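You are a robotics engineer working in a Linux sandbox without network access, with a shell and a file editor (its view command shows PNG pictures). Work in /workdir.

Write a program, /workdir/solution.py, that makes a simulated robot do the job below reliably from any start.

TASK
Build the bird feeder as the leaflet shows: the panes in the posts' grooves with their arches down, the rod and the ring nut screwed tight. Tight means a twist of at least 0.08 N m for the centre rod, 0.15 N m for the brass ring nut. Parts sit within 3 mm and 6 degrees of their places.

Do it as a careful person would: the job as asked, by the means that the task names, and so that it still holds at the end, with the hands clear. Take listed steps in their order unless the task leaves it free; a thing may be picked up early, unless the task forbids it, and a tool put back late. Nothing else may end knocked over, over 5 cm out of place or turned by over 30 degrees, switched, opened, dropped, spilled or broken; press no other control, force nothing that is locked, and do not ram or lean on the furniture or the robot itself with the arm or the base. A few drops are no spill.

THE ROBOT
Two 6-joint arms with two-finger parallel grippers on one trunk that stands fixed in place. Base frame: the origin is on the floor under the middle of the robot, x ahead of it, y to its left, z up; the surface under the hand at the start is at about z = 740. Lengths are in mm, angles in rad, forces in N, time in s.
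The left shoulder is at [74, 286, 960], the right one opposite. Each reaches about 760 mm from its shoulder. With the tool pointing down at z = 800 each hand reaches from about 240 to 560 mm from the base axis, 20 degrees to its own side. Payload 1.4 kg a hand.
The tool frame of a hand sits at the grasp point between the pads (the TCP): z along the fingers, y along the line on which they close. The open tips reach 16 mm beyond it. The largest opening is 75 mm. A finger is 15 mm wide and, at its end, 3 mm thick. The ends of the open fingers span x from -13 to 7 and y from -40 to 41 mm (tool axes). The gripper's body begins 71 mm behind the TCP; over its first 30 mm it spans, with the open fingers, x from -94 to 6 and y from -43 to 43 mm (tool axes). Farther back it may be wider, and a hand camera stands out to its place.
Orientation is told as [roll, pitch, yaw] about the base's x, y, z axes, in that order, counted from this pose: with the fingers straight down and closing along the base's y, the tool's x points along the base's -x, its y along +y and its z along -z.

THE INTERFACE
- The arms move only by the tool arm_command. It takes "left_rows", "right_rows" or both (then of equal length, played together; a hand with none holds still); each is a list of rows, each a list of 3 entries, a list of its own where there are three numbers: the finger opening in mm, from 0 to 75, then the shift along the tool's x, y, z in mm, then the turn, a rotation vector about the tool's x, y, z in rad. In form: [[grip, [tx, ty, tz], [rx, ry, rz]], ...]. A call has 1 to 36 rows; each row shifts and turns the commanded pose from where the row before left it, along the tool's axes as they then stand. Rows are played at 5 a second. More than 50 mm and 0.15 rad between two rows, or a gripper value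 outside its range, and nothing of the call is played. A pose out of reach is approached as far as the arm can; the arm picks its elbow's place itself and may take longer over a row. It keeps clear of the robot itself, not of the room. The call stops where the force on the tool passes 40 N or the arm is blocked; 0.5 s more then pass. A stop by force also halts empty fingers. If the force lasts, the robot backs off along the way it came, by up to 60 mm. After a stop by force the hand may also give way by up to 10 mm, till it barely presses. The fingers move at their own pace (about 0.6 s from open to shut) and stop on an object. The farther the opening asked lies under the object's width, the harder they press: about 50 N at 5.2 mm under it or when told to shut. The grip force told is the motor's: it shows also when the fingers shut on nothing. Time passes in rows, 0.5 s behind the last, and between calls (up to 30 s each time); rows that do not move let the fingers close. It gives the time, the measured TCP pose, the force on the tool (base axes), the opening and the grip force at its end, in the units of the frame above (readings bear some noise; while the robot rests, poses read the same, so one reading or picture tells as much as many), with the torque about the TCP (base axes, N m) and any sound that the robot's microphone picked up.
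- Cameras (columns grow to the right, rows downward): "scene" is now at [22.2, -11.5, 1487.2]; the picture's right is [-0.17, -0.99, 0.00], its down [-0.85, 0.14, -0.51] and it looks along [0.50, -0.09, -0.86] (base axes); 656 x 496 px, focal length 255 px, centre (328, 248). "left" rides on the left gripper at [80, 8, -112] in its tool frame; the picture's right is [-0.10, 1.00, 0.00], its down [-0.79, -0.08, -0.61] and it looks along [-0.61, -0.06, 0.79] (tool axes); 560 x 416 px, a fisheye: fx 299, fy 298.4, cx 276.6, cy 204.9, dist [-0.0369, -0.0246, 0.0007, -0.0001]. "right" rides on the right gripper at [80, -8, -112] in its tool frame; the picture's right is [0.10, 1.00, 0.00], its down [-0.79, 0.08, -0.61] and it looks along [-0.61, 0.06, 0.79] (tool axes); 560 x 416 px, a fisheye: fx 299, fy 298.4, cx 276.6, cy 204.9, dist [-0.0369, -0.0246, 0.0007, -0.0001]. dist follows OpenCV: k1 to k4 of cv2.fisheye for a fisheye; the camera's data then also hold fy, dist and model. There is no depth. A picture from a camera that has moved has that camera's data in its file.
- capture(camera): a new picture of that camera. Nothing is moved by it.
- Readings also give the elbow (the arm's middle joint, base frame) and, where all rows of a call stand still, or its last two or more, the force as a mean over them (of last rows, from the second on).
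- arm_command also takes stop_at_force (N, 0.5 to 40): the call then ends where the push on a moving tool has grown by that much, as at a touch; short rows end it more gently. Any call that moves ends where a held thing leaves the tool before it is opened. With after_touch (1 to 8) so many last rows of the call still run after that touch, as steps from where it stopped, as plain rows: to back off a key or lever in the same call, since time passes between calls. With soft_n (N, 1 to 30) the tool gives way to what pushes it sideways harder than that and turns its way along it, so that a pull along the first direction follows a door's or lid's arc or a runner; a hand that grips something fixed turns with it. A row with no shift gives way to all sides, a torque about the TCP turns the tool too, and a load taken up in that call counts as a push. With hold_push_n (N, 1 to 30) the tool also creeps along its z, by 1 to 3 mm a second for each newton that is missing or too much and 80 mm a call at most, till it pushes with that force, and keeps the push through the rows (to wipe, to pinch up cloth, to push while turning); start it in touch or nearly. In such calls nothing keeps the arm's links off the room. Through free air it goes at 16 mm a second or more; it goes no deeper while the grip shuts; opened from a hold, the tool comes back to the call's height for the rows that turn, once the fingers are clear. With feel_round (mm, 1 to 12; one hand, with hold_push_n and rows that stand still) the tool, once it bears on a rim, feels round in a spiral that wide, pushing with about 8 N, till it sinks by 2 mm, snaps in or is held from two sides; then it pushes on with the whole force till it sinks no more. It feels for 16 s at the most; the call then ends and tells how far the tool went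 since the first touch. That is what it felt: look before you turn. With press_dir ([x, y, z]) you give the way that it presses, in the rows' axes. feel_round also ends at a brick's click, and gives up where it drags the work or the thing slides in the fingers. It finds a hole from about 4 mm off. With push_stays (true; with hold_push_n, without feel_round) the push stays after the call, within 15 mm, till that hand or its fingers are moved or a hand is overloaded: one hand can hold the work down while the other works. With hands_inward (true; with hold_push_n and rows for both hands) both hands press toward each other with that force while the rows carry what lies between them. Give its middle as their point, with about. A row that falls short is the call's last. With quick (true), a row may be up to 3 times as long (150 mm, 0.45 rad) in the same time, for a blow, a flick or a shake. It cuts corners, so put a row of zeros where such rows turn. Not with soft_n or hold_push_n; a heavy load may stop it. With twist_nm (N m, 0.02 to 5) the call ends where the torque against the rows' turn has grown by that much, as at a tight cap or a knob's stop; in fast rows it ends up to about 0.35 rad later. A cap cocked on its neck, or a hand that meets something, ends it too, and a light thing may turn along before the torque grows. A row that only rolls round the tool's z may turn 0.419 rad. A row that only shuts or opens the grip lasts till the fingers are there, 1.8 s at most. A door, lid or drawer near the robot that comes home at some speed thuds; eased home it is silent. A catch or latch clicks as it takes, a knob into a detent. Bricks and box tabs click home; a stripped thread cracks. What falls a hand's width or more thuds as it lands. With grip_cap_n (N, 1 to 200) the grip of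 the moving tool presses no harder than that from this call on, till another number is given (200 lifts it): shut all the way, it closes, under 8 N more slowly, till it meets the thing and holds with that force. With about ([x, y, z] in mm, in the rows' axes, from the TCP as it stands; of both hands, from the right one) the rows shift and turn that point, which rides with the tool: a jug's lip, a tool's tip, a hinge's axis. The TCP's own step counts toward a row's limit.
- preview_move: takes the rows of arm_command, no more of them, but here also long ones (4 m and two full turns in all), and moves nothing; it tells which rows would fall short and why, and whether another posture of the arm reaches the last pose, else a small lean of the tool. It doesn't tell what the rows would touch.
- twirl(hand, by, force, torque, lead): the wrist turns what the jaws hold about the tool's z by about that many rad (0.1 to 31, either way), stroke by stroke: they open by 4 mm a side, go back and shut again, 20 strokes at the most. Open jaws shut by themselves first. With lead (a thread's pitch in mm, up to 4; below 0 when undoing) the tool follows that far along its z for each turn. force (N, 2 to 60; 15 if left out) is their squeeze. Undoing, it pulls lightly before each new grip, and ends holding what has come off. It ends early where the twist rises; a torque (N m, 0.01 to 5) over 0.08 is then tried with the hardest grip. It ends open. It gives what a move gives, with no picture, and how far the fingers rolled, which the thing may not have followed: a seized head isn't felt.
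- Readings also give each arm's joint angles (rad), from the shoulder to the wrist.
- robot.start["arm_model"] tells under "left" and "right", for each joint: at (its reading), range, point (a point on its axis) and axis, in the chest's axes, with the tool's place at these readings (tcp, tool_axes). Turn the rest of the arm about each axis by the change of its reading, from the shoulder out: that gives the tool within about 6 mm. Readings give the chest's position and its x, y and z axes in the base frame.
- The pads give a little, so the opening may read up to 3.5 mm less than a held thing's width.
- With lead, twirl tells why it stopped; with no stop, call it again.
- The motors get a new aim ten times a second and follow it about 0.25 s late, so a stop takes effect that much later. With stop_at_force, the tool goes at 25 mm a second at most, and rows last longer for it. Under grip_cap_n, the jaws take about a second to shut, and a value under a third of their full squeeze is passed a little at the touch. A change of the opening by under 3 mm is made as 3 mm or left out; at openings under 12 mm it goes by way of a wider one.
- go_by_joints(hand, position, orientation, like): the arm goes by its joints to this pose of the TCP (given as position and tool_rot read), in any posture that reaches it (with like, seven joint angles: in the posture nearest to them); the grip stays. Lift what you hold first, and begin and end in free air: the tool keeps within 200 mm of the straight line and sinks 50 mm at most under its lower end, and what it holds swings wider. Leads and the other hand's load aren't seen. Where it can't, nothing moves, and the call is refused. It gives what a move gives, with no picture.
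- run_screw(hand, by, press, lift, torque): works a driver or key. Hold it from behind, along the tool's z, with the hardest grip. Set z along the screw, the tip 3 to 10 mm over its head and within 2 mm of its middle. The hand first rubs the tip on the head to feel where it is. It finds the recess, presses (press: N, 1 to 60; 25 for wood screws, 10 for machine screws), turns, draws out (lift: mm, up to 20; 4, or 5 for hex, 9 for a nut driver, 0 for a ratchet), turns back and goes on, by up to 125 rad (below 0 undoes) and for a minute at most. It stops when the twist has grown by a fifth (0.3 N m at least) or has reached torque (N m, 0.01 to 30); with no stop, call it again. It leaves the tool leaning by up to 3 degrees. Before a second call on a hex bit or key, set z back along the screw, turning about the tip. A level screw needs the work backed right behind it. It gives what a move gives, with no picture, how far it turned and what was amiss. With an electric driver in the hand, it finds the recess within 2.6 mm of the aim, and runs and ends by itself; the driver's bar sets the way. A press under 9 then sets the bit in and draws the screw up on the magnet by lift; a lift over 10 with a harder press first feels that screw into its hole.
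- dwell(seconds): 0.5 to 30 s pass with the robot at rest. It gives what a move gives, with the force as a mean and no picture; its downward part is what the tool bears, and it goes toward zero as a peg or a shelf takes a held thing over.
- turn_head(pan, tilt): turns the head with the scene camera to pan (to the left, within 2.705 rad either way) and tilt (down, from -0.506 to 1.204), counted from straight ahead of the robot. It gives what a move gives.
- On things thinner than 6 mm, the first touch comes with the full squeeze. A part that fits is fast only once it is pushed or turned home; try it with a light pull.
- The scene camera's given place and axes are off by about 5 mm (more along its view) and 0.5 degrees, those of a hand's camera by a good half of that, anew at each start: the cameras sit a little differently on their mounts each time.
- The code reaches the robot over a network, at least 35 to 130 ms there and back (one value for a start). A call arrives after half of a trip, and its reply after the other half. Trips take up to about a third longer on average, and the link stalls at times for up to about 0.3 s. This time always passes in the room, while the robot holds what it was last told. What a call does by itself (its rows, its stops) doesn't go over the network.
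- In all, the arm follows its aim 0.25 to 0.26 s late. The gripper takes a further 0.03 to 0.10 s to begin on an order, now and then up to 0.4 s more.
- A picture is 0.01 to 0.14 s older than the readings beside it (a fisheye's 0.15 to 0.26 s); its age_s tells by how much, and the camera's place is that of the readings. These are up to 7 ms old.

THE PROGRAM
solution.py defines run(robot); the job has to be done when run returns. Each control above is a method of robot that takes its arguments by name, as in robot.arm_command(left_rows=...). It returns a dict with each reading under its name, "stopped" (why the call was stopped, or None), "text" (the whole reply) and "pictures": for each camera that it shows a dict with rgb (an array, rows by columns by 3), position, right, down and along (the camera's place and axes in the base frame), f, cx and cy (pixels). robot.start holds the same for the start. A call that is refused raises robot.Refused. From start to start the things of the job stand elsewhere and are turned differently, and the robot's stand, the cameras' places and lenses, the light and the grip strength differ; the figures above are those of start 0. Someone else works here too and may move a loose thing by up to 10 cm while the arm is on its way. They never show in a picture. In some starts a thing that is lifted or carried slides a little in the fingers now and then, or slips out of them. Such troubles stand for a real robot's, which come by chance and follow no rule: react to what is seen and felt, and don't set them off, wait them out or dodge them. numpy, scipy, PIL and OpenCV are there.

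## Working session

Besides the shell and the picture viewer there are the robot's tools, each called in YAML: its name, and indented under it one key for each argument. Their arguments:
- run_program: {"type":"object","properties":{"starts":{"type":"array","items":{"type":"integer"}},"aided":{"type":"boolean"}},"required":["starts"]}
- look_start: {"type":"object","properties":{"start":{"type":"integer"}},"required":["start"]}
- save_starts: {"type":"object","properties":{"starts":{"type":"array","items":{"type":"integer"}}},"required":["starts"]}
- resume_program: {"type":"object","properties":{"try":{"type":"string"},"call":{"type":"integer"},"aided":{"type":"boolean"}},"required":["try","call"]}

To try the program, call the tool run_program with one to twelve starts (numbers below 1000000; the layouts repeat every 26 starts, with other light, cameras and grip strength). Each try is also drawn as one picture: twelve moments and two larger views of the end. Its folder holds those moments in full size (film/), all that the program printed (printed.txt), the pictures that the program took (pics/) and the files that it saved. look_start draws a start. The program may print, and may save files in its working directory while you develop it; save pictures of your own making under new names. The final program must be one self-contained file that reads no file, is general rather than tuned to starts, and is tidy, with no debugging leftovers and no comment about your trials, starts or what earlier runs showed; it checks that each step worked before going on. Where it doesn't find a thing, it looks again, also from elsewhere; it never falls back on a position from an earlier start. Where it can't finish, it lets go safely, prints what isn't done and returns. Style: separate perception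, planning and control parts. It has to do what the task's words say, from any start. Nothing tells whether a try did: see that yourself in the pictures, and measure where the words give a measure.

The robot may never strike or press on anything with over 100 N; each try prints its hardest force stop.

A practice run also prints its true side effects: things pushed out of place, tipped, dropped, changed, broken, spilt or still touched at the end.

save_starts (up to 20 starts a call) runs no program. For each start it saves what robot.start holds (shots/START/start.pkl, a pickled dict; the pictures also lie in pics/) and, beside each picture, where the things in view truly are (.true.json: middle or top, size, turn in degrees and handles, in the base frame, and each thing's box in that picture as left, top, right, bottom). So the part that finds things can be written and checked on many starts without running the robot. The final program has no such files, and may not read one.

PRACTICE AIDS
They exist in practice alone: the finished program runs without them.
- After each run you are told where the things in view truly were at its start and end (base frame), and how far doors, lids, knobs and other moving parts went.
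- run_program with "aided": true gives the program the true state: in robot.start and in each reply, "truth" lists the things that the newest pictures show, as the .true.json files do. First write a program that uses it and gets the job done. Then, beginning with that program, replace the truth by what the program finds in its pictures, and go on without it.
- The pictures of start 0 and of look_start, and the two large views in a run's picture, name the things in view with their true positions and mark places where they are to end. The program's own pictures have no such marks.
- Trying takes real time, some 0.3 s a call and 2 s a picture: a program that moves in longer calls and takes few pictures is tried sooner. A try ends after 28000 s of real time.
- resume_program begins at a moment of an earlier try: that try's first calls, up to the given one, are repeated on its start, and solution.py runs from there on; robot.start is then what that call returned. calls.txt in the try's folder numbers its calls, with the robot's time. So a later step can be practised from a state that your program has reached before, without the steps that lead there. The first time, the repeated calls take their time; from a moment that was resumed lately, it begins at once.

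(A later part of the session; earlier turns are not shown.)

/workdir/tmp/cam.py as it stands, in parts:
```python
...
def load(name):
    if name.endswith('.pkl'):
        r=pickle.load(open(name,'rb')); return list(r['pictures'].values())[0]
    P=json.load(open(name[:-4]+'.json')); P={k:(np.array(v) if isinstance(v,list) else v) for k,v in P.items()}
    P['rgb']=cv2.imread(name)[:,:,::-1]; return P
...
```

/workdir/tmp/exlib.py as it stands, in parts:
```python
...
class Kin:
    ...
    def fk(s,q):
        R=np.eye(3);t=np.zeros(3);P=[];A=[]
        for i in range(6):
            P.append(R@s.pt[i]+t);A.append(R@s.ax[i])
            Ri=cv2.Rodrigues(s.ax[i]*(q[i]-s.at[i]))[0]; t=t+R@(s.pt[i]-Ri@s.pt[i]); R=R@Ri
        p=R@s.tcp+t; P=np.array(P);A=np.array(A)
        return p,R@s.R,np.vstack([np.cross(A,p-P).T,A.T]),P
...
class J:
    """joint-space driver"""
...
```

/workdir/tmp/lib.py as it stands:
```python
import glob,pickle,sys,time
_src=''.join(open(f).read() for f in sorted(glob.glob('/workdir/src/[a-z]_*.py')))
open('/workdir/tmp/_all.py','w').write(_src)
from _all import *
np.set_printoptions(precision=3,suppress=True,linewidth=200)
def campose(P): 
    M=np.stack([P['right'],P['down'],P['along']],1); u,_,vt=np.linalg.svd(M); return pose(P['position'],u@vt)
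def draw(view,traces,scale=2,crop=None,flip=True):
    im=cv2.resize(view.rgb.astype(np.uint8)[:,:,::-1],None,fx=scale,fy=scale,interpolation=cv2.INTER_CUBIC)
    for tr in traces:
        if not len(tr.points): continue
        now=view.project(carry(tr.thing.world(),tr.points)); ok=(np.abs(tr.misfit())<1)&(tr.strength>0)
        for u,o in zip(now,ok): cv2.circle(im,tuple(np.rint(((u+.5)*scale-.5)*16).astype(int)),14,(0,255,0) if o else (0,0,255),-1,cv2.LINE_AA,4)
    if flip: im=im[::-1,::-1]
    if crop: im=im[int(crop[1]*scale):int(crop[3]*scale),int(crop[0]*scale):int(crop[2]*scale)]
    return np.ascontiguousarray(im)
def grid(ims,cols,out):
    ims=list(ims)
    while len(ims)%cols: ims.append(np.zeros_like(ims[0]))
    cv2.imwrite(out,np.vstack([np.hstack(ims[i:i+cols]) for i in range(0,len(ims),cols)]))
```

```bash
cd /workdir && cat solution.py | sed -n 85,200p; ls start0/pics; ls runs/004_start1 runs/006_start1 runs/007_start18; cat tmp/an5.py tmp/an6.py
```

```text
    rows=[[j.g[h],(A[1].T@(B[0]-A[0])).tolist(),Rot.from_matrix(A[1].T@B[1]).as_rotvec().tolist()] for A,B in zip(T,T[1:])]
    j.last=j.r.arm_command(**{h+'_rows':rows},**kw); j.q[h]=np.array(qs[-1])
    if 'reach' in j.last['text'] or j.last['stopped']: print('NOTE',j.last['stopped'],[l for l in j.last['text'].split('\n') if 'reach' in l])
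    j.log.append(dict(kind='move',tag=tag,hand=h,cmd=j.q[h].copy(),r={k:v for k,v in j.last.items() if k not in('pictures','truth')}))
import time
def run(robot):
    j=J(robot); rng=np.random.default_rng(0); h='right'
    mode=round(robot.start['left_position'][1])
    j.go('left',[280,380,970],rpy2R([0,-0.3,0.3]))
    j.go(h,[280,-200,960],rpy2R([0,-0.3,0.5]))
    if mode==258:
        j.go(h,[300,-30,880],rpy2R([0,-0.3,0.5])); q=j.q[h].copy(); s=np.array([1,1,-1,1,1,1.])
        for rep in range(10):
            for name in ('plain','rand','d1','d2','ramp','d3'):
                t=q+rng.normal(0,0.004,6)
                seq={'plain':[t+.02*s]*3+[t],'rand':[t+.02*rng.choice([-1,1],6)]*3+[t],
                 'd1':[t+a*s*(-1)**i for i,a in enumerate([.016,.013,.011,.009,.007,.006,.005,.004,.003,.002,0])],
                 'd2':[t+a*s*(-1)**i for i,a in enumerate([.012,.009,.007,.005,.004,.003,.002,0]) for _ in (0,1)],
                 'd3':[t+a*s*(-1)**i for i,a in enumerate([.02,.02,.014,.014,.008,.008,0])],
                 'ramp':[t+.02*s]*2+[t+a*s for a in np.linspace(.02,0,9)]}[name]
                play(j,h,seq,name)
    else:
        j.g[h]=0
        for n,(p,rp) in enumerate([([330,-20,0],[0,0,0.8]),([330,-20,0],[0,-0.6,0.8]),([330,-20,0],[0.5,0,0.8]),([250,-100,0],[0,0.3,1.2])]):
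            R=rpy2R(rp); P=lambda z:np.array([p[0],p[1],z])-R@[0,0,16]
            j.go(h,P(850),R); j.go(h,P(765),R)
            for z in range(760,700,-6):
                j.go(h,P(z),R,tag=f'press{n}',still=3)
                if j.last.get('right_mean force',[0,0,0])[2]>13: break
            q=j.q[h].copy()
            for i in range(6):
                for d in (0.02,-0.02): j.goq(h,q+d*np.eye(6)[i],tag=f'jog{n}',still=3)
            j.go(h,P(850),R)
        j.g[h]=30; j.g['left']=14
        j.go(h,[280,-200,960],rpy2R([0,-0.3,0.5]))
        for nm,RL,RR in (('same',rpy2R([-0.785,0,0]),rpy2R([0.785,0,0])),):
            j.go('left',np.array([330,0,900])-RL@[0,0,10],RL); j.go(h,np.array([300,0,900])-RR@[0,0,90],RR)
            for d in (40,60,70,80,90):
                print(nm,d,robot.preview_move(right_rows=[[30,[0,0,d],[0,0,0]]])['text'])
            j.snap('left','ho'); j.snap('right','ho'); j.snap('scene','ho')
            j.go(h,np.array([300,0,900])-RR@[0,0,10],RR,speed=0.3); print(j.last['text'])
            j.snap('left','ho'); j.snap('right','ho'); j.snap('scene','ho')
            j.go(h,np.array([300,0,900])-RR@[0,0,130],RR)
        RL=rpy2R([0,-0.9,-1.5]); j.go('left',[300,130,940],RL); j.g['left']=75
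        j.go('left',[300,70,900],RL); j.g[h]=20
        for yaw,z in ((0,880),(0.8,880),(1.57,880),(0,830)):
            j.go(h,[290,-50,z],rpy2R([0,0,yaw]),still=3); j.snap('left',f'grip{yaw}')
    j.save()
000_left.json
000_left.png
000_right.json
000_right.png
000_scene.json
000_scene.png
runs/004_start1:
base0.pkl
base0.png
base1.pkl
base1.png
base2.pkl
base2.png
calls.txt
cone.pkl
cone.png
cup.pkl
cup.png
film
film.png
frame0.pkl
frame0.png
frame1.pkl
frame1.png
leaf1.pkl
leaf1.png
leaf2.pkl
leaf2.png
leaf3.pkl
leaf3.png
leaf4.pkl
leaf4.png
leaf5.pkl
leaf5.png
leaf7.pkl
leaf7.png
nut0.pkl
nut0.png
pane0.pkl
pane0.png
pane2.pkl
pane2.png
perch0.pkl
perch0.png
perch1.pkl
perch1.png
pics
post0.pkl
post0.png
post1.pkl
post1.png
printed.txt
rod0.pkl
rod0.png
rod1.pkl
rod1.png
roof1.pkl
roof1.png
solution.py
washer.pkl
washer.png

runs/006_start1:
calls.txt
film
film.png
log.pkl
pics
printed.txt
solution.py

runs/007_start18:
calls.txt
film
film.png
log.pkl
pics
printed.txt
solution.py
from lib import *
def base_shape(p):
    rim,floor,wall,hx,hy,hs,hr,sq,sh,rx,rr=p
    s=Shape('wood')
    s.box((-120,-90,0),(120,90,floor))
    for k in(-1,1):
        s.box((-120,min(k*90,k*(90-wall)),floor),(120,max(k*90,k*(90-wall)),rim)); s.box((min(k*120,k*(120-wall)),-90,floor),(max(k*120,k*(120-wall)),90,rim))
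        s.circle(shift(k*rx,0,floor),rr,1,0,LIT,True)
        for m in(-1,1):
            s.circle(shift(k*hx,m*hs,rim),hr,1,0,LIT,True); s.circle(shift(k*hs,m*hy,rim),hr,1,0,LIT,True)
            s.square(k*sq,m*sq,floor,sh,sh,True,2.5)
    s.square(0,0,rim,120,90,pitch=8); s.square(0,0,rim,120-wall,90-wall,True,pitch=8)
    return s.done()
def fingers():
    s=Shape('dark')
    for k in(-1,1): s.solid([(-13,k*36,17),(8,k*36,17),(-13,k*42,17),(8,k*42,17),(-94,k*36,-71),(8,k*36,-71),(-94,k*62,-71),(8,k*62,-71)])
    s.box((-94,-60,-110),(6,60,-71))
    return s.done()
from scipy.spatial.transform import Rotation as Rot
def toolpose(r,h): return pose(r[h+'_position'],Rot.from_euler('xyz',r[h+'_tool_rot']).as_matrix()@TOOL_DOWN)
if __name__=='__main__':
  p=np.array([30,18,14,113,83,35,3.5,46,5,82,20.]); S=base_shape(p); F=fingers()
  D=pickle.load(open(f'../runs/005_start13/log.pkl','rb'))
  B=[t for t in D['start']['truth'] if t['name']=='feeder base'][0]
  base=Node(flat(*B['centre'][:2],740,np.radians(B['yaw'])),None,S); ims=[]
  for L in [L for L in D['log'] if L['kind']=='pic'][16:28:2]:
    t0=time.time()
    tool=Node(toolpose(L['r'],L['hand']),None,F); cam=Node(campose(L['pic'])); cam.move_to(tool); v=View(L['pic'],cam)
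    b=[Belief(tool,[6,6,6,.07,.07,.07])]
    sc=slide_into_place(v,[base],b,[base,tool],30,np.arange(-3,4)*0.03)
    tr,_=fit([(v,base)],b,[base,tool],(8,6,4,2)); e=offset(b[0].mean,tool.t)
    print(round(sc,2),round(tr[0].share(),2),e[:3],np.degrees(e[3:]),time.time()-t0); ims.append(draw(v,tr,1.5,(90,130,470,416)))
  grid(ims,3,'a.png')
from ba import *
from an5 import fingers
import an5
keys='rim floor wall hx hy hs hr sq sh rx rr'.split()
def B(p):
    s=Shape('wood'); rim,floor,wall,hx,hy,hs,hr,sq,sh,rx,rr=[p[k] for k in keys]; L,W=p['L'],p['W']
    s.box((-120,-90,0),(120,90,floor))
    for k in(-1,1):
        s.box((-120,min(k*90,k*(90-wall)),floor),(120,max(k*90,k*(90-wall)),rim)); s.box((min(k*120,k*(120-wall)),-90,floor),(max(k*120,k*(120-wall)),90,rim))
        s.circle(shift(k*rx,0,floor),rr,1,0,LIT,True)
        for m in(-1,1):
            s.circle(shift(k*hx,m*hs,rim),hr,1,0,LIT,True); s.circle(shift(k*hs,m*hy,rim),hr,1,0,LIT,True)
            s.square(k*sq,m*sq,floor,sh,sh,True,2.4)
    s.square(0,0,rim,L,W,pitch=7.7); s.square(0,0,rim,L-wall,W-wall,True,pitch=7.7)
    return s.done()
F=fingers(); out={}
for st in (9,13,17):
  p=dict(zip(keys,[30,16,14,113,83,35,3.5,45,5,82,20.]),L=120,W=90); S=B(p)
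  D=pickle.load(open(f'../runs/005_start{st}/log.pkl','rb'))
  T=[t for t in D['start']['truth'] if t['name']=='feeder base'][0]
  base=Node(flat(*T['centre'][:2],740,np.radians(T['yaw'])),None,S); pairs=[];bel=[];Ls=[]
  for L in [L for L in D['log'] if L['kind']=='pic' and L['hand']!='scene']:
    tool=Node(toolpose(L['r'],L['hand']),None,F); cam=Node(campose(L['pic'])); cam.move_to(tool); v=View(L['pic'],cam)
    b=[Belief(tool,[10,10,10,.07,.07,.07])]
    sc=slide_into_place(v,[base],b,[base,tool],34,np.arange(-3,4)*0.03)
    tr,_=fit([(v,base)],b,[base,tool],(8,6,4,2))
    if tr[0].share()>0.6: pairs.append((v,base)); bel+=b; Ls.append(L)
    else: print('bad',tr[0].share())
  trs=bundle(pairs,bel,B,p,{**{k:2 for k in keys},'rim':0,'hx':0,'L':1,'W':1},[base],lambda v:[base,v.node.parent])
  print(np.round([t.share() for t in trs],2))
  out[st]=dict(start={k:v for k,v in D['start'].items() if k!='pictures'},obs=[dict(hand=L['hand'],q=np.array(L['r'][L['hand']+'_joint angles']),cmd=L['cmd'][L['hand']],read=b.mean,true=b.node.t,mount=v.node.t,r=L['r']) for L,b,(v,_) in zip(Ls,bel,pairs)],moves=[L for L in D['log'] if L['kind']=='move'])
pickle.dump(out,open('cal1.pkl','wb'))
```

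View /workdir/start0/pics/000_scene.png

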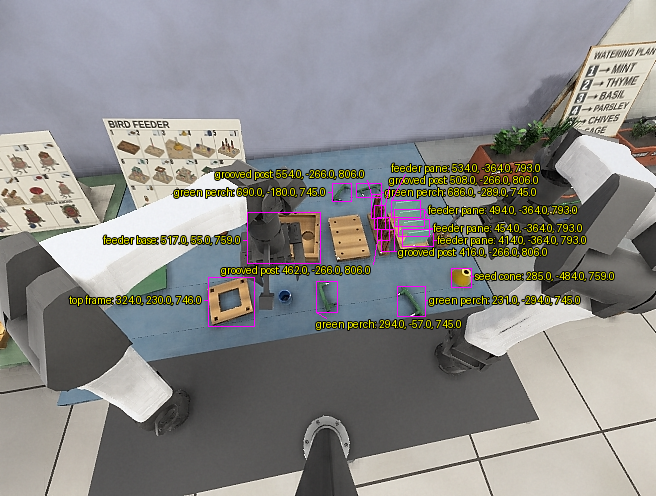

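```bash
cd /workdir/tmp && cat mont.py && python -c "
import cv2,numpy as np
def m(names,out,cols=3):
    ims=[cv2.imread(f'../runs/004_start1/{n}.png')[::-1,::-1] for n in names]
    ims=[np.ascontiguousarray(i) for i in ims]
    for i,n in zip(ims,names): cv2.putText(i,n,(5,20),0,0.7,(0,0,255),2)
    while len(ims)%cols: ims.append(np.zeros_like(ims[0]))
    cv2.imwrite(out,np.vstack([np.hstack(ims[i:i+cols]) for i in range(0,len(ims),cols)]))
m('nut0 washer cup roof1 frame0 frame1 base0 base1 base2'.split(),'a.png')
m('rod0 rod1 pane0 pane2 post0 post1 perch0 perch1 cone'.split(),'b.png')
m('leaf1 leaf2 leaf3 leaf4 leaf5 leaf7'.split(),'c.png')
"
```

```text
import sys,cv2,numpy as np
def mont(files,out,cols=3,crop=None,scale=1,flip=True):
    ims=[]
    for f in files:
        im=cv2.imread(f)
        if im is None: continue
        if flip: im=im[::-1,::-1]
        if crop: im=im[crop[1]:crop[3],crop[0]:crop[2]]
        im=cv2.resize(im,None,fx=scale,fy=scale,interpolation=cv2.INTER_CUBIC)
        cv2.putText(im,f.split('/')[-1][:-4],(4,14),0,0.5,(0,0,255),1); ims.append(im)
    while len(ims)%cols: ims.append(np.zeros_like(ims[0]))
    cv2.imwrite(out,np.vstack([np.hstack(ims[i:i+cols]) for i in range(0,len(ims),cols)]))
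```

View /workdir/tmp/a.png

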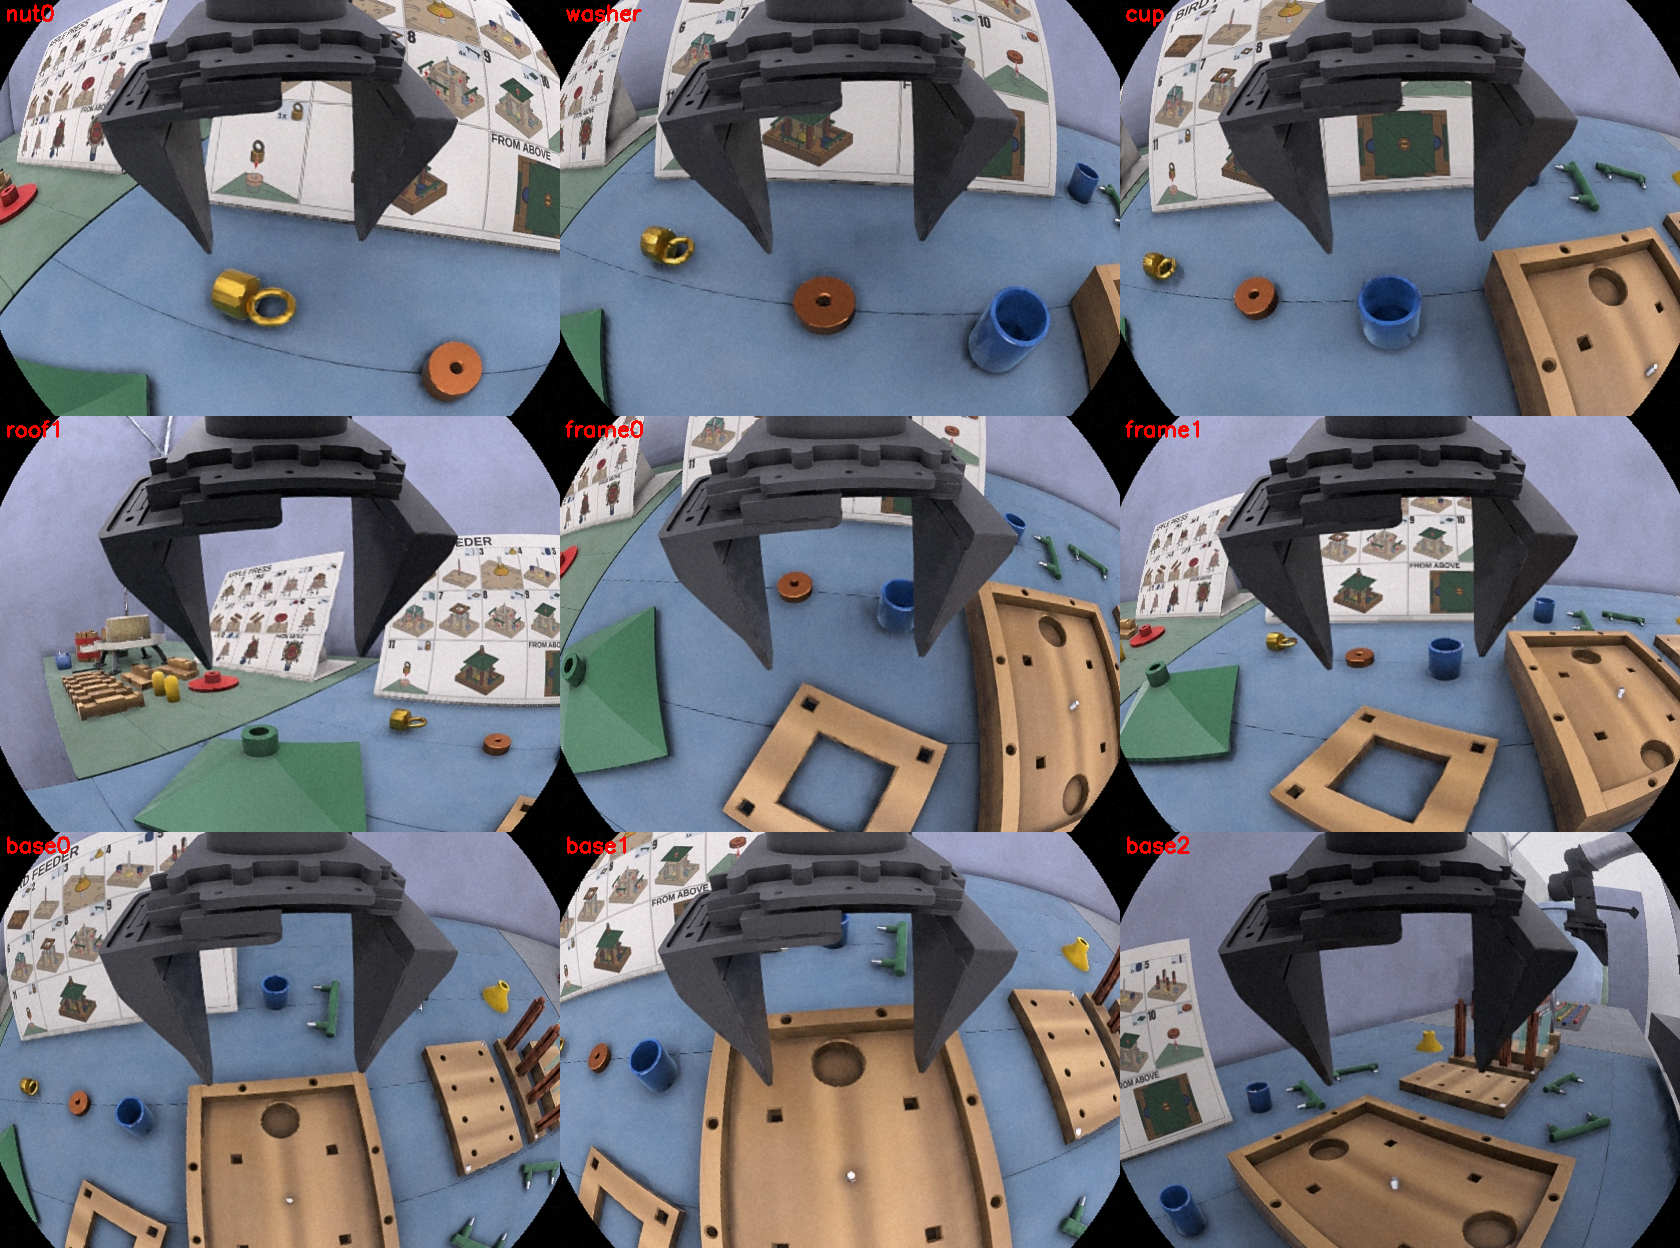

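View /workdir/tmp/b.png

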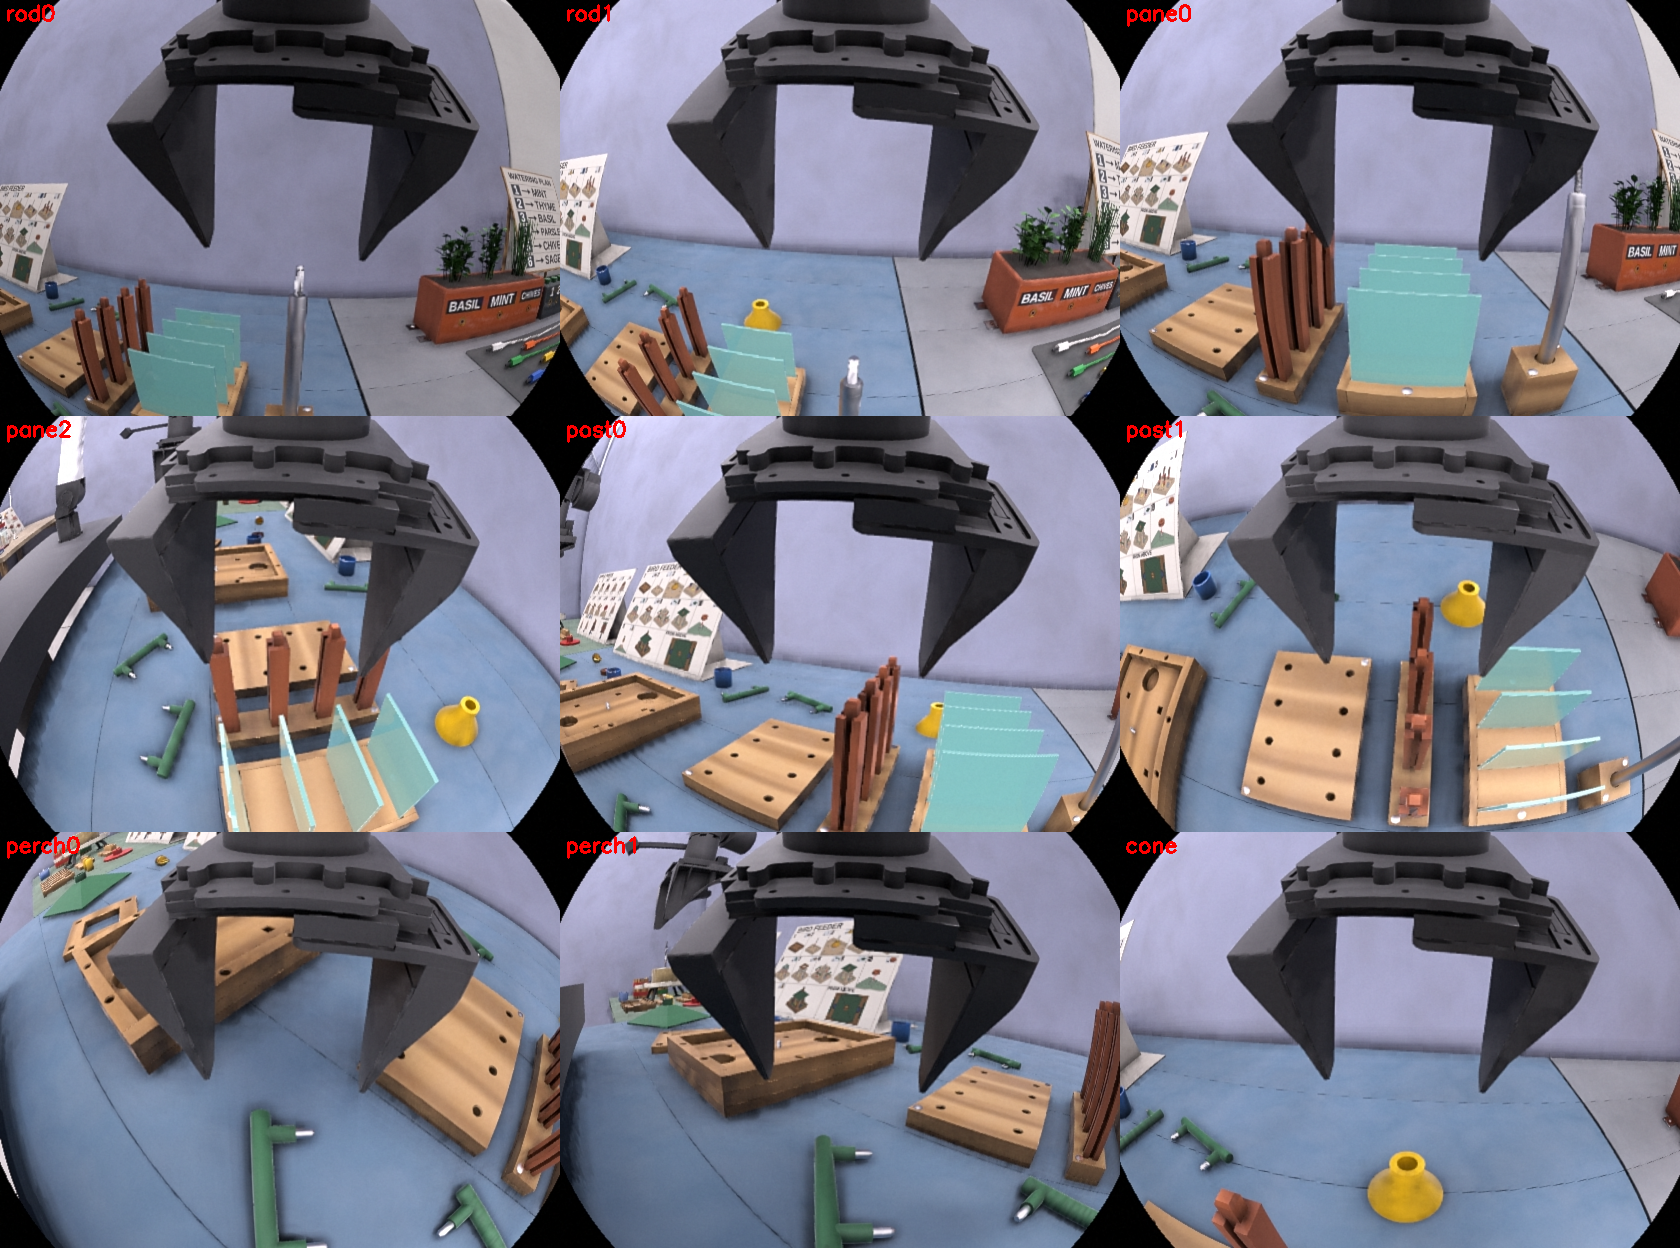

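View /workdir/tmp/c.png

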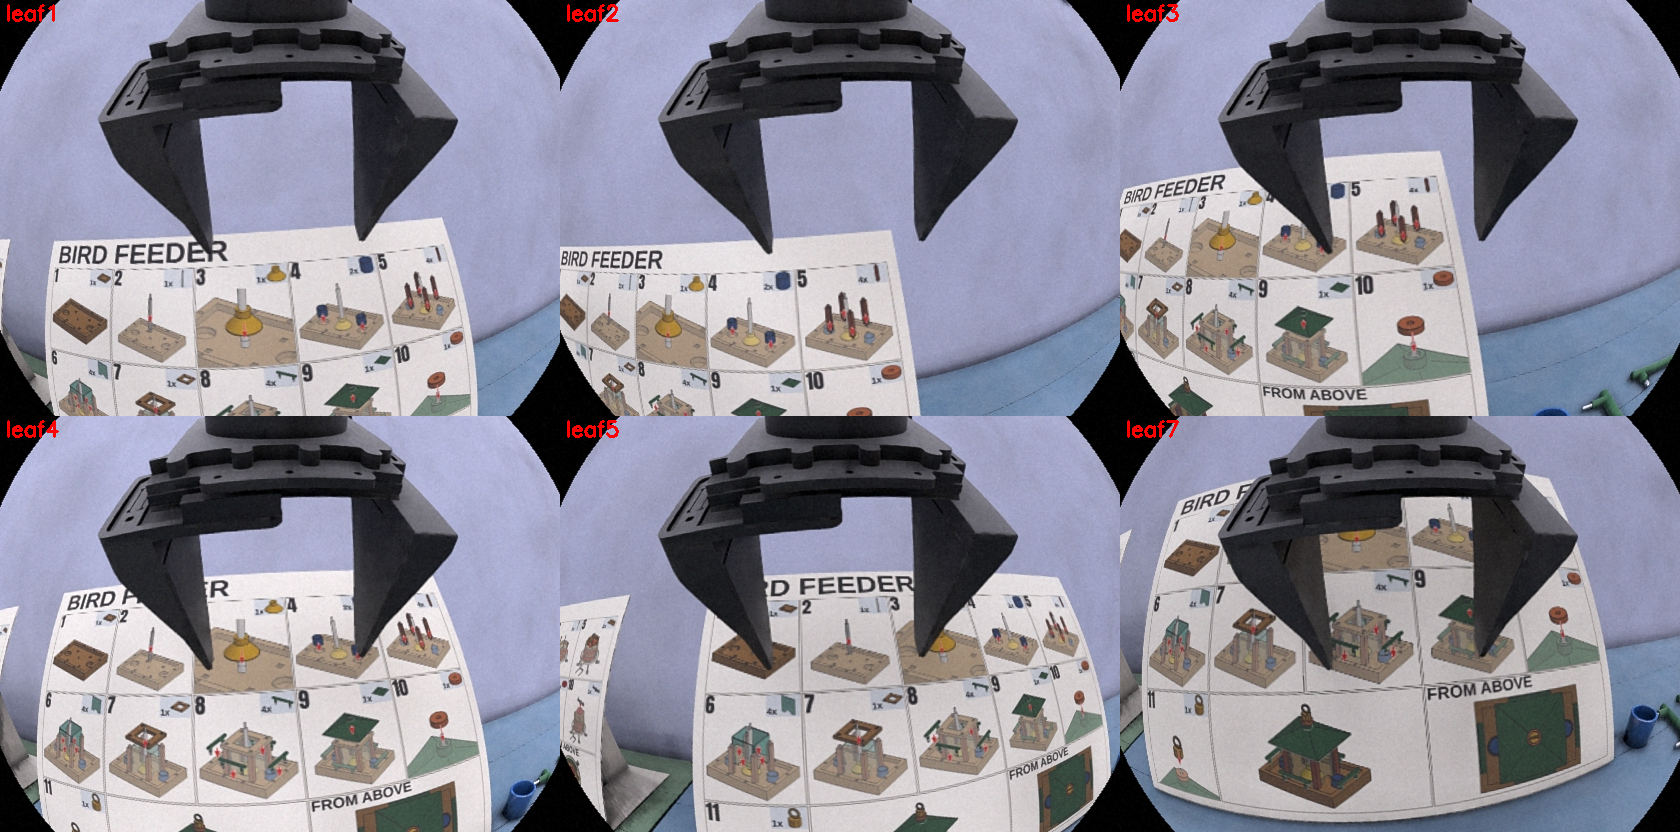

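```bash
cd /workdir/tmp && cat > an12.py <<'E'
from lib import *
from exlib import Kin
D=pickle.load(open('../runs/007_start1/log.pkl','rb')); K=Kin(D['start'],'right')
for tag in ('plain','rand','d1','d2','ramp','d3'):
    L=[l for l in D['log'] if l['tag']==tag]
    e=np.array([np.array(l['r']['right_joint angles'])[K.k]-l['cmd'] for l in L])*1e3
    p=np.array([np.array(l['r']['right_position'])-K.fk(l['cmd'])[0] for l in L])
    print(tag,'mean',e.mean(0).round(1),'sd',e.std(0).round(1),'| pos',p.mean(0).round(1),p.std(0).round(2), 'F',np.array([l['r']['right_force'] for l in L]).mean(0).round(1),np.array([l['r']['right_force'] for l in L]).std(0).round(1))
D=pickle.load(open('../runs/007_start18/log.pkl','rb')); K=Kin(D['start'],'right')
for l in D['log']:
    if l['kind']=='move' and l['tag'][:3] in('pre','jog'):
        r=l['r']; q=np.array(r['right_joint angles'])[K.k]; J=K.fk(q)[2]
        F=np.array(r.get('right_mean force',r['right_force'])); M=np.array(r['right_moment'])
        tau=J[:3].T@F/1000+J[3:].T@M
        print(l['tag'],((q-l['cmd'])*1e3).round(0),'tau',tau.round(2),'F',F,'dp',(np.array(r['right_position'])-K.fk(l['cmd'])[0]).round(1))
E
python an12.py
```

```text
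plain mean [1.9 3.7 0.9 2.7 1.5 0.5] sd [1.8 3.1 3.1 2.2 2.3 3. ] | pos [-1.3 -0.6 -1.5] [0.51 0.57 0.53] F [ 0.8  1.8 -0.5] [1.5 1.3 0.8]
rand mean [-0.3 -3.2  4.9 -1.2  1.7  0.4] sd [4.1 5.4 5.7 3.3 2.3 4.1] | pos [-0.7 -0.9  0. ] [1.18 1.51 2.48] F [-0.3 -0.4 -0.2] [1.8 2.1 1.1]
d1 mean [-1.1 -1.6  3.3  0.5 -0.  -0.5] sd [1.5 1.7 2.3 2.2 1.8 1.2] | pos [-0.7 -1.1 -0.3] [0.4  0.57 0.33] F [-0.1 -0.2  0.1] [0.7 0.7 0.4]
d2 mean [-1.6 -1.3  3.   1.1 -0.2 -0.4] sd [2.1 2.  2.6 2.6 1.6 2.3] | pos [-0.7 -1.1 -0.3] [0.62 0.7  0.52] F [-0.3 -0.6 -0. ] [0.5 0.6 0.4]
ramp mean [1.7 2.7 2.4 0.7 4.  2.3] sd [2.5 3.3 3.7 2.9 2.5 3.2] | pos [-1.  -0.8 -1.5] [0.59 0.62 0.49] F [ 0.5  1.  -0.5] [0.7 0.6 0.8]
d3 mean [-3.  -5.2  8.1 -3.3 -1.7 -3. ] sd [1.9 2.7 3.5 2.  1.4 1.9] | pos [-0.6 -1.6 -0.2] [0.54 0.74 0.33] F [-0.3 -0.4  0.1] [1.1 1.1 0.5]
press0 [ 2. -8.  7. -7. -2.  2.] tau [-0.11  0.03  0.35  0.32  0.05 -0.01] F [-0.62 -1.06  0.56] dp [-0.6  0.9  1. ]
press0 [ 2. -6.  4. -8. -2.  2.] tau [ 0.08 -0.21  0.01  0.14 -0.03  0.04] F [-0.47 -0.07  0.8 ] dp [0.2 1.5 1.4]
press0 [ 2. -6.  6. -6. -2.  2.] tau [ 0.08 -0.26 -0.02  0.14 -0.05  0.01] F [-0.35 -0.08  0.94] dp [-0.4  1.   1.3]
press0 [ 2. -9.  3. -1. -2.  2.] tau [ 0.05 -0.03  0.12  0.13 -0.03 -0.01] F [-0.4  -0.28  0.35] dp [0.  1.3 2.9]
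press0 [ -0. -15.   3.   1.  -2.   2.] tau [ 0.14 -1.19 -0.4   0.26 -0.05  0.04] F [-0.69 -0.14  3.46] dp [0.4 1.2 4.8]
press0 [  2. -28.   1.  17.  -2.   2.] tau [ 0.09 -1.51 -0.34  0.49 -0.04 -0.01] F [-1.04 -0.81  4.74] dp [ 0.3  1.3 10.6]
press0 [  2. -39.  -2.  32.  -2.   2.] tau [ 0.19 -2.38 -0.67  0.68 -0.1   0.02] F [-1.35 -0.72  7.28] dp [ 0.4  1.2 16.4]
press0 [ -0. -53.  -3.  46.  -2.   2.] tau [-0.02 -3.43 -1.    0.92  0.01  0.01] F [-1.41 -1.49 10.38] dp [ 0.7  0.8 22.1]
press0 [ -0. -62. -11.  68.  -2.   2.] tau [-0.   -3.88 -0.78  1.39 -0.01  0.02] F [-2.48 -2.51 12.47] dp [ 0.7  0.9 27.8]
press0 [  2. -76. -12.  83.  -2.   2.] tau [ 0.23 -4.89 -1.09  1.66 -0.12  0.05] F [-3.26 -2.49 15.51] dp [ 0.5  1.1 33.6]
jog0 [ -6. -65. -30. 101.  14.  -1.] tau [-0.53 -4.94 -1.28  1.56  0.25 -0.08] F [-1.24 -3.31 15.35] dp [ 4.7 -2.4 33.4]
jog0 [ 11. -67. -28.  99. -14.  -0.] tau [ 0.53 -5.46 -2.46  0.75 -0.22  0.03] F [-0.83  0.95 14.97] dp [-3.8  5.8 33.5]
jog0 [ -4. -85. -30. 103. -14.  -0.] tau [-0.04 -6.55 -2.76  1.06 -0.06  0.03] F [-0.36 -0.43 18.26] dp [ 3.8  4.9 40.4]
jog0 [ -0. -54. -16.  89.  -7.   4.] tau [-0.11 -4.51 -2.11  0.57 -0.04 -0.02] F [ 0.53  0.09 12.31] dp [-3.1 -1.3 26.3]
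jog0 [  2. -76. -32.  85.  -7.   4.] tau [-0.18 -6.83 -3.5   0.53  0.02 -0.  ] F [ 1.39  0.83 17.97] dp [ 5.2  7.4 36.3]
jog0 [ -0. -65. -12. 103.  -7.   4.] tau [ 0.01 -4.49 -0.95  1.61 -0.04  0.01] F [-2.64 -2.68 14.34] dp [-4.9 -3.7 30.3]
jog0 [  2. -64. -32.  84.  -5.   4.] tau [-0.07 -5.24 -2.12  0.87 -0.02 -0.03] F [-0.49 -0.85 14.6 ] dp [ 3.2  5.4 32.6]
jog0 [ -0. -67. -28. 119.  -5.   2.] tau [-0.12 -5.21 -1.5   1.47 -0.04  0.01] F [-1.93 -2.37 15.82] dp [-3.  -1.5 34.2]
jog0 [  2. -65. -28. 101. -18.   2.] tau [ 0.16 -5.38 -2.21  0.95 -0.15  0.02] F [-0.72 -0.15 15.18] dp [-1.3  3.6 33.5]
jog0 [  2. -71. -23.  94.  13.  -0.] tau [-0.01 -5.52 -2.48  0.73 -0.01 -0.03] F [ 0.03 -0.12 15.06] dp [ 2.3 -0.5 33.7]
jog0 [ -0. -69. -23.  96.  -2.  -7.] tau [-0.12 -5.04 -1.34  1.52  0.09 -0.05] F [-2.03 -2.68 15.54] dp [ 0.9  0.8 33.6]
jog0 [ -0. -69. -23.  94.  -7.  10.] tau [-0.1  -4.82 -1.49  1.3  -0.01  0.02] F [-1.43 -1.8  14.55] dp [-0.2  2.  33.6]
press1 [ 1. -1. -3. -3. -0.  1.] tau [-0.09 -0.52 -0.37 -0.15  0.02 -0.  ] F [ 0.2  -0.18  1.44] dp [0.9 1.8 1. ]
press1 [ 1. -3. -1.  1. -0.  1.] tau [ 0.02 -0.32 -0.27 -0.1   0.01  0.02] F [0.04 0.24 0.86] dp [0.4 1.2 1.5]
press1 [ 1. -2.  0. -3. -0.  1.] tau [ 0.04 -0.35 -0.3  -0.13 -0.05  0.05] F [0.05 0.27 0.88] dp [0.3 0.9 0.7]
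press1 [ 1.  0. -1. -5. -0.  1.] tau [-0.   -0.21 -0.23 -0.11 -0.   -0.01] F [0.23 0.2  0.41] dp [0.4 1.1 0.2]
press1 [ -1. -13.   1.   6.  -0.   1.] tau [ 0.13 -1.49 -0.07  0.06 -0.07  0.01] F [-2.28 -1.91  5.8 ] dp [1.  0.9 4. ]
press1 [  1. -35.   2.  25.  -0.   1.] tau [ 0.07 -2.74  0.51  0.49 -0.06  0.04] F [-5.28 -5.17 12.01] dp [0.6 1.2 9.7]
press1 [ -1. -56.   3.  43.  -0.   1.] tau [ 0.05 -4.82 -0.06  0.31  0.03  0.  ] F [-7.03 -6.98 19.24] dp [ 0.7  0.6 15.4]
jog1 [ -7. -56.   5.  43.  15.  -4.] tau [-0.57 -3.61  0.5   0.52  0.27 -0.07] F [-5.23 -7.68 15.46] dp [ 4.7 -3.1 15.4]
jog1 [  8. -56.   3.  43. -18.  -1.] tau [ 0.67 -4.54  0.5   0.59 -0.29  0.08] F [-9.07 -6.72 19.14] dp [-3.6  5.  15.4]
jog1 [ -3. -76.   9.  34. -11.  -1.] tau [-0.09 -6.32 -0.14  0.3   0.   -0.  ] F [-8.73 -9.42 24.99] dp [ 3.2  4.2 22. ]
jog1 [ -5. -38.   5.  39. -13.  -1.] tau [ 0.01 -2.97  0.46  0.47 -0.03 -0.01] F [-5.34 -5.57 12.85] dp [-2.6 -2.1  8.5]
jog1 [ -1. -58.   4.   6.  -2.  -1.] tau [-0.11 -4.72 -0.32  0.05  0.06 -0.04] F [-5.94 -6.63 18.29] dp [ 6.5  6.6 19.3]
jog1 [  2. -56.  18.  52.  -2.   1.] tau [ 0.06 -4.12  1.17  0.92 -0.04 -0.01] F [-8.75 -8.98 18.61] dp [-5.9 -4.9 11.1]
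jog1 [  1. -56.  -4.  37.   1.  -1.] tau [ 0.09 -4.63 -0.34  0.17 -0.01  0.01] F [-6.17 -6.04 17.89] dp [ 4.   3.9 17.2]
jog1 [  1. -56.   7.  58.   1.  -1.] tau [ 0.02 -4.56  0.61  0.63 -0.02  0.01] F [-8.08 -8.29 19.46] dp [-2.1 -2.3 13.3]
jog1 [  1. -56.   5.  39. -15.  -1.] tau [ 0.19 -4.65  0.46  0.54 -0.06  0.02] F [-8.23 -7.76 19.43] dp [-1.   2.6 15.2]
jog1 [ -3. -56.   7.  38.   9.  -2.] tau [-0.11 -4.36  0.56  0.58  0.06  0.  ] F [-7.47 -8.08 18.52] dp [ 2.6 -0.8 15.3]
jog1 [ -1. -56.   7.  38.  -2. -10.] tau [-0.02 -4.34  0.24  0.45  0.02 -0.05] F [-6.69 -7.15 18.01] dp [ 1.   0.7 15.3]
jog1 [  1. -56.   5.  39.  -6.   0.] tau [ 0.11 -4.32  0.12  0.38 -0.07  0.02] F [-6.7  -6.59 17.65] dp [ 0.4  1.3 15.6]
press2 [ 2. -8.  5. -5.  3.  3.] tau [ 0.13 -0.09  0.17  0.21 -0.02  0.01] F [-0.72 -0.31  0.63] dp [0.1 0.5 2.1]
press2 [  0. -10.   9.  -4.   3.   3.] tau [ 0.21 -0.15 -0.01  0.1  -0.09  0.04] F [-0.39  0.35  0.57] dp [-0.1 -0.1  2. ]
press2 [ 0. -9.  6. -4.  3.  3.] tau [ 0.24 -0.1   0.35  0.4  -0.12  0.06] F [-1.4  -0.48  1.07] dp [-0.1  0.1  2. ]
press2 [  2. -17.   4.   4.   1.   3.] tau [ 0.03 -1.09 -0.41  0.15 -0.11  0.04] F [-0.39 -0.18  2.88] dp [0.1 0.6 5.4]
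press2 [  0. -31.   3.  17.   1.   3.] tau [ 0.09 -1.39 -0.29  0.39 -0.18  0.06] F [-1.25 -0.75  4.08] dp [ 0.3  0.7 11.2]
press2 [  2. -40.   2.  29.  -6.   3.] tau [-0.1  -2.1  -0.05  0.88 -0.23  0.03] F [-2.76 -2.84  6.79] dp [-0.2  1.6 16.9]
press2 [  0. -53.   2.  43. -16.   3.] tau [-0.04 -2.96 -0.34  1.04 -0.35  0.05] F [-3.15 -3.02  9.14] dp [-0.8  2.3 22.6]
press2 [ -2. -65.   3.  57. -23.   3.] tau [-0.1  -3.76 -0.39  1.35 -0.45  0.06] F [-4.02 -4.02 11.68] dp [-1.4  3.1 28.5]
press2 [ -4. -73.  -4.  79. -36.   5.] tau [-0.46 -4.73 -1.    1.27 -0.47  0.05] F [-3.13 -4.34 13.77] dp [-1.8  3.6 35.2]
jog2 [-18. -73.  -3.  74. -34.  10.] tau [-1.4  -4.97 -1.57  0.89 -0.27  0.06] F [-0.49 -4.81 13.52] dp [ 2.5  0.4 34.5]
jog2 [  8. -66. -13.  84. -53.   5.] tau [ 0.24 -4.79 -1.87  0.55 -0.72  0.03] F [-1.52 -0.58 12.34] dp [-6.5  9.4 35.1]
jog2 [ -5. -81. -20.  93. -55.   8.] tau [-0.5  -6.06 -1.73  1.19 -0.61 -0.06] F [-2.82 -4.4  16.6 ] dp [ 0.9  8.2 42.4]
jog2 [ -5. -42. -18.  91. -55.   7.] tau [-0.65 -3.72 -1.35  0.48 -0.38  0.03] F [-0.5  -2.34  9.67] dp [-6.6  3.5 28.3]
jog2 [ -7. -68. -23.  74. -63.   7.] tau [-0.72 -5.51 -1.96  0.77 -0.59  0.03] F [-1.02 -3.18 14.53] dp [ 2.7 10.4 37.5]
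jog2 [ -7. -54. -14. 109. -60.  10.] tau [-0.37 -4.15 -0.27  1.62 -0.57  0.1 ] F [-4.74 -5.35 13.06] dp [-9.2  2.  33.3]
jog2 [ -7. -59. -23.  76. -62.   5.] tau [-0.48 -5.01 -1.86  0.68 -0.54  0.06] F [-0.9  -2.25 13.11] dp [ 0.3  8.2 34.2]
jog2 [ -7. -59. -22. 115. -60.   5.] tau [-0.61 -5.06 -1.14  1.26 -0.54  0.04] F [-3.11 -4.72 14.43] dp [-6.6  3.5 36.7]
jog2 [ -5. -59. -23.  96. -73.   8.] tau [-0.03 -5.11 -1.67  0.82 -0.77  0.07] F [-2.45 -2.04 13.61] dp [-4.5  8.2 36.6]
jog2 [ -9. -61. -18.  89. -49.   3.] tau [-0.8  -4.83 -1.44  0.92 -0.46  0.03] F [-1.51 -3.9  13.19] dp [-1.7  3.7 34. ]
jog2 [ -7. -64. -11.  82. -62.   2.] tau [-0.49 -4.96 -1.44  0.9  -0.57 -0.05] F [-2.27 -3.7  13.48] dp [-2.8  6.  34.8]
jog2 [ -7. -61. -18.  91. -62.  14.] tau [-0.72 -5.36 -1.93  0.72 -0.62  0.07] F [-1.09 -2.96 14.01] dp [-3.5  6.2 35.5]
press3 [ 0. -8. 10. -7. -0.  5.] tau [-0.04 -0.36 -0.18  0.08  0.08 -0.  ] F [0.23 0.01 1.21] dp [-0.9 -0.2  0.4]
press3 [ 0. -7.  7. -7. -0.  5.] tau [-0.05 -0.25 -0.16  0.06  0.04 -0.01] F [0.35 0.19 0.87] dp [-0.3  0.3  0.5]
press3 [ 0. -7.  9. -7. -0.  5.] tau [-0.04  0.03  0.36  0.31  0.03 -0.01] F [-0.54 -0.87  0.71] dp [-0.6 -0.5  0.4]
press3 [  0. -13.   8.  -1.  -0.   5.] tau [-0.06 -0.49  0.3   0.57  0.04  0.03] F [-0.85 -1.13  2.83] dp [-0.7 -0.6  2.6]
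press3 [  0. -28.   7.  16.  -0.   5.] tau [-0.   -1.19  0.06  0.78  0.    0.05] F [-1.09 -1.01  5.31] dp [-0.6 -0.5  8.3]
press3 [ -2. -37.  -1.  38.   1.   5.] tau [ 0.07 -2.01 -0.15  1.16  0.04  0.06] F [-1.32 -0.86  8.57] dp [-0.1  0.  13.8]
press3 [  0. -47. -12.  63.   1.   5.] tau [ 0.11 -2.92 -0.7   1.28  0.11  0.04] F [-0.79 -0.15 11.33] dp [ 0.1  0.8 19.4]
press3 [  0. -61. -13.  79.   3.   5.] tau [ 0.25 -3.85 -1.23  1.4   0.12  0.01] F [-0.62  0.61 14.2 ] dp [ 0.2  0.8 25.1]
jog3 [ -2. -54. -18.  86.  22.   1.] tau [-0.08 -3.39 -1.08  1.26  0.31  0.01] F [ 0.28  0.07 12.54] dp [ 3.4 -2.3 25.2]
jog3 [ 18. -54. -21.  88.   3.  -1.] tau [ 0.87 -4.03 -1.74  1.07 -0.08  0.05] F [-1.2   2.9  13.81] dp [-2.8  3.7 25.4]
jog3 [  2. -70. -25.  93.   8.   1.] tau [ 0.57 -5.07 -2.21  1.33  0.05  0.07] F [-0.28  2.84 17.31] dp [ 3.6  3.6 30.3]
jog3 [  4. -36. -20.  88.   8.   1.] tau [ 0.2  -3.16 -1.73  0.56  0.15 -0.01] F [ 1.1   2.25 10.14] dp [-2.1 -2.8 20.3]
jog3 [  5. -61. -29.  77.  14.   3.] tau [ 0.42 -4.9  -3.06  0.48  0.21  0.01] F [ 2.04  4.52 14.8 ] dp [ 5.4  6.3 26.4]
jog3 [  5. -43. -15. 104.  12.   3.] tau [ 0.35 -3.22 -0.61  1.57  0.09  0.04] F [-1.64 -0.05 12.81] dp [-4.1 -5.6 24. ]
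jog3 [  4. -45. -32.  82.  12.   3.] tau [ 0.55 -4.02 -2.09  0.75  0.01  0.07] F [ 0.23  3.26 12.89] dp [ 3.4  3.6 23.1]
jog3 [  5. -52. -23. 111.  12.   3.] tau [ 0.5  -4.31 -1.87  1.15  0.14  0.03] F [-0.17  2.32 14.79] dp [-2.  -3.  27.2]
jog3 [  5. -52. -23.  90.  -5.   1.] tau [ 0.7  -4.29 -2.14  0.9  -0.1   0.05] F [-0.25  3.46 14.09] dp [-1.5  2.  24.8]
jog3 [  4. -52. -23.  93.  25.  -1.] tau [ 0.29 -4.12 -1.94  0.96  0.22 -0.03] F [ 0.72  2.15 13.78] dp [ 3.1 -1.2 25.7]
jog3 [  2. -52. -23.  91.  10.  -7.] tau [ 0.37 -4.   -1.86  0.97  0.19 -0.05] F [ 0.55  2.19 13.44] dp [ 1.5  0.2 25.3]
jog3 [  4. -50. -25.  93.   8.   6.] tau [ 0.45 -4.25 -2.42  0.66  0.09  0.01] F [ 1.17  3.67 13.35] dp [ 0.3  0.6 25.4]
```

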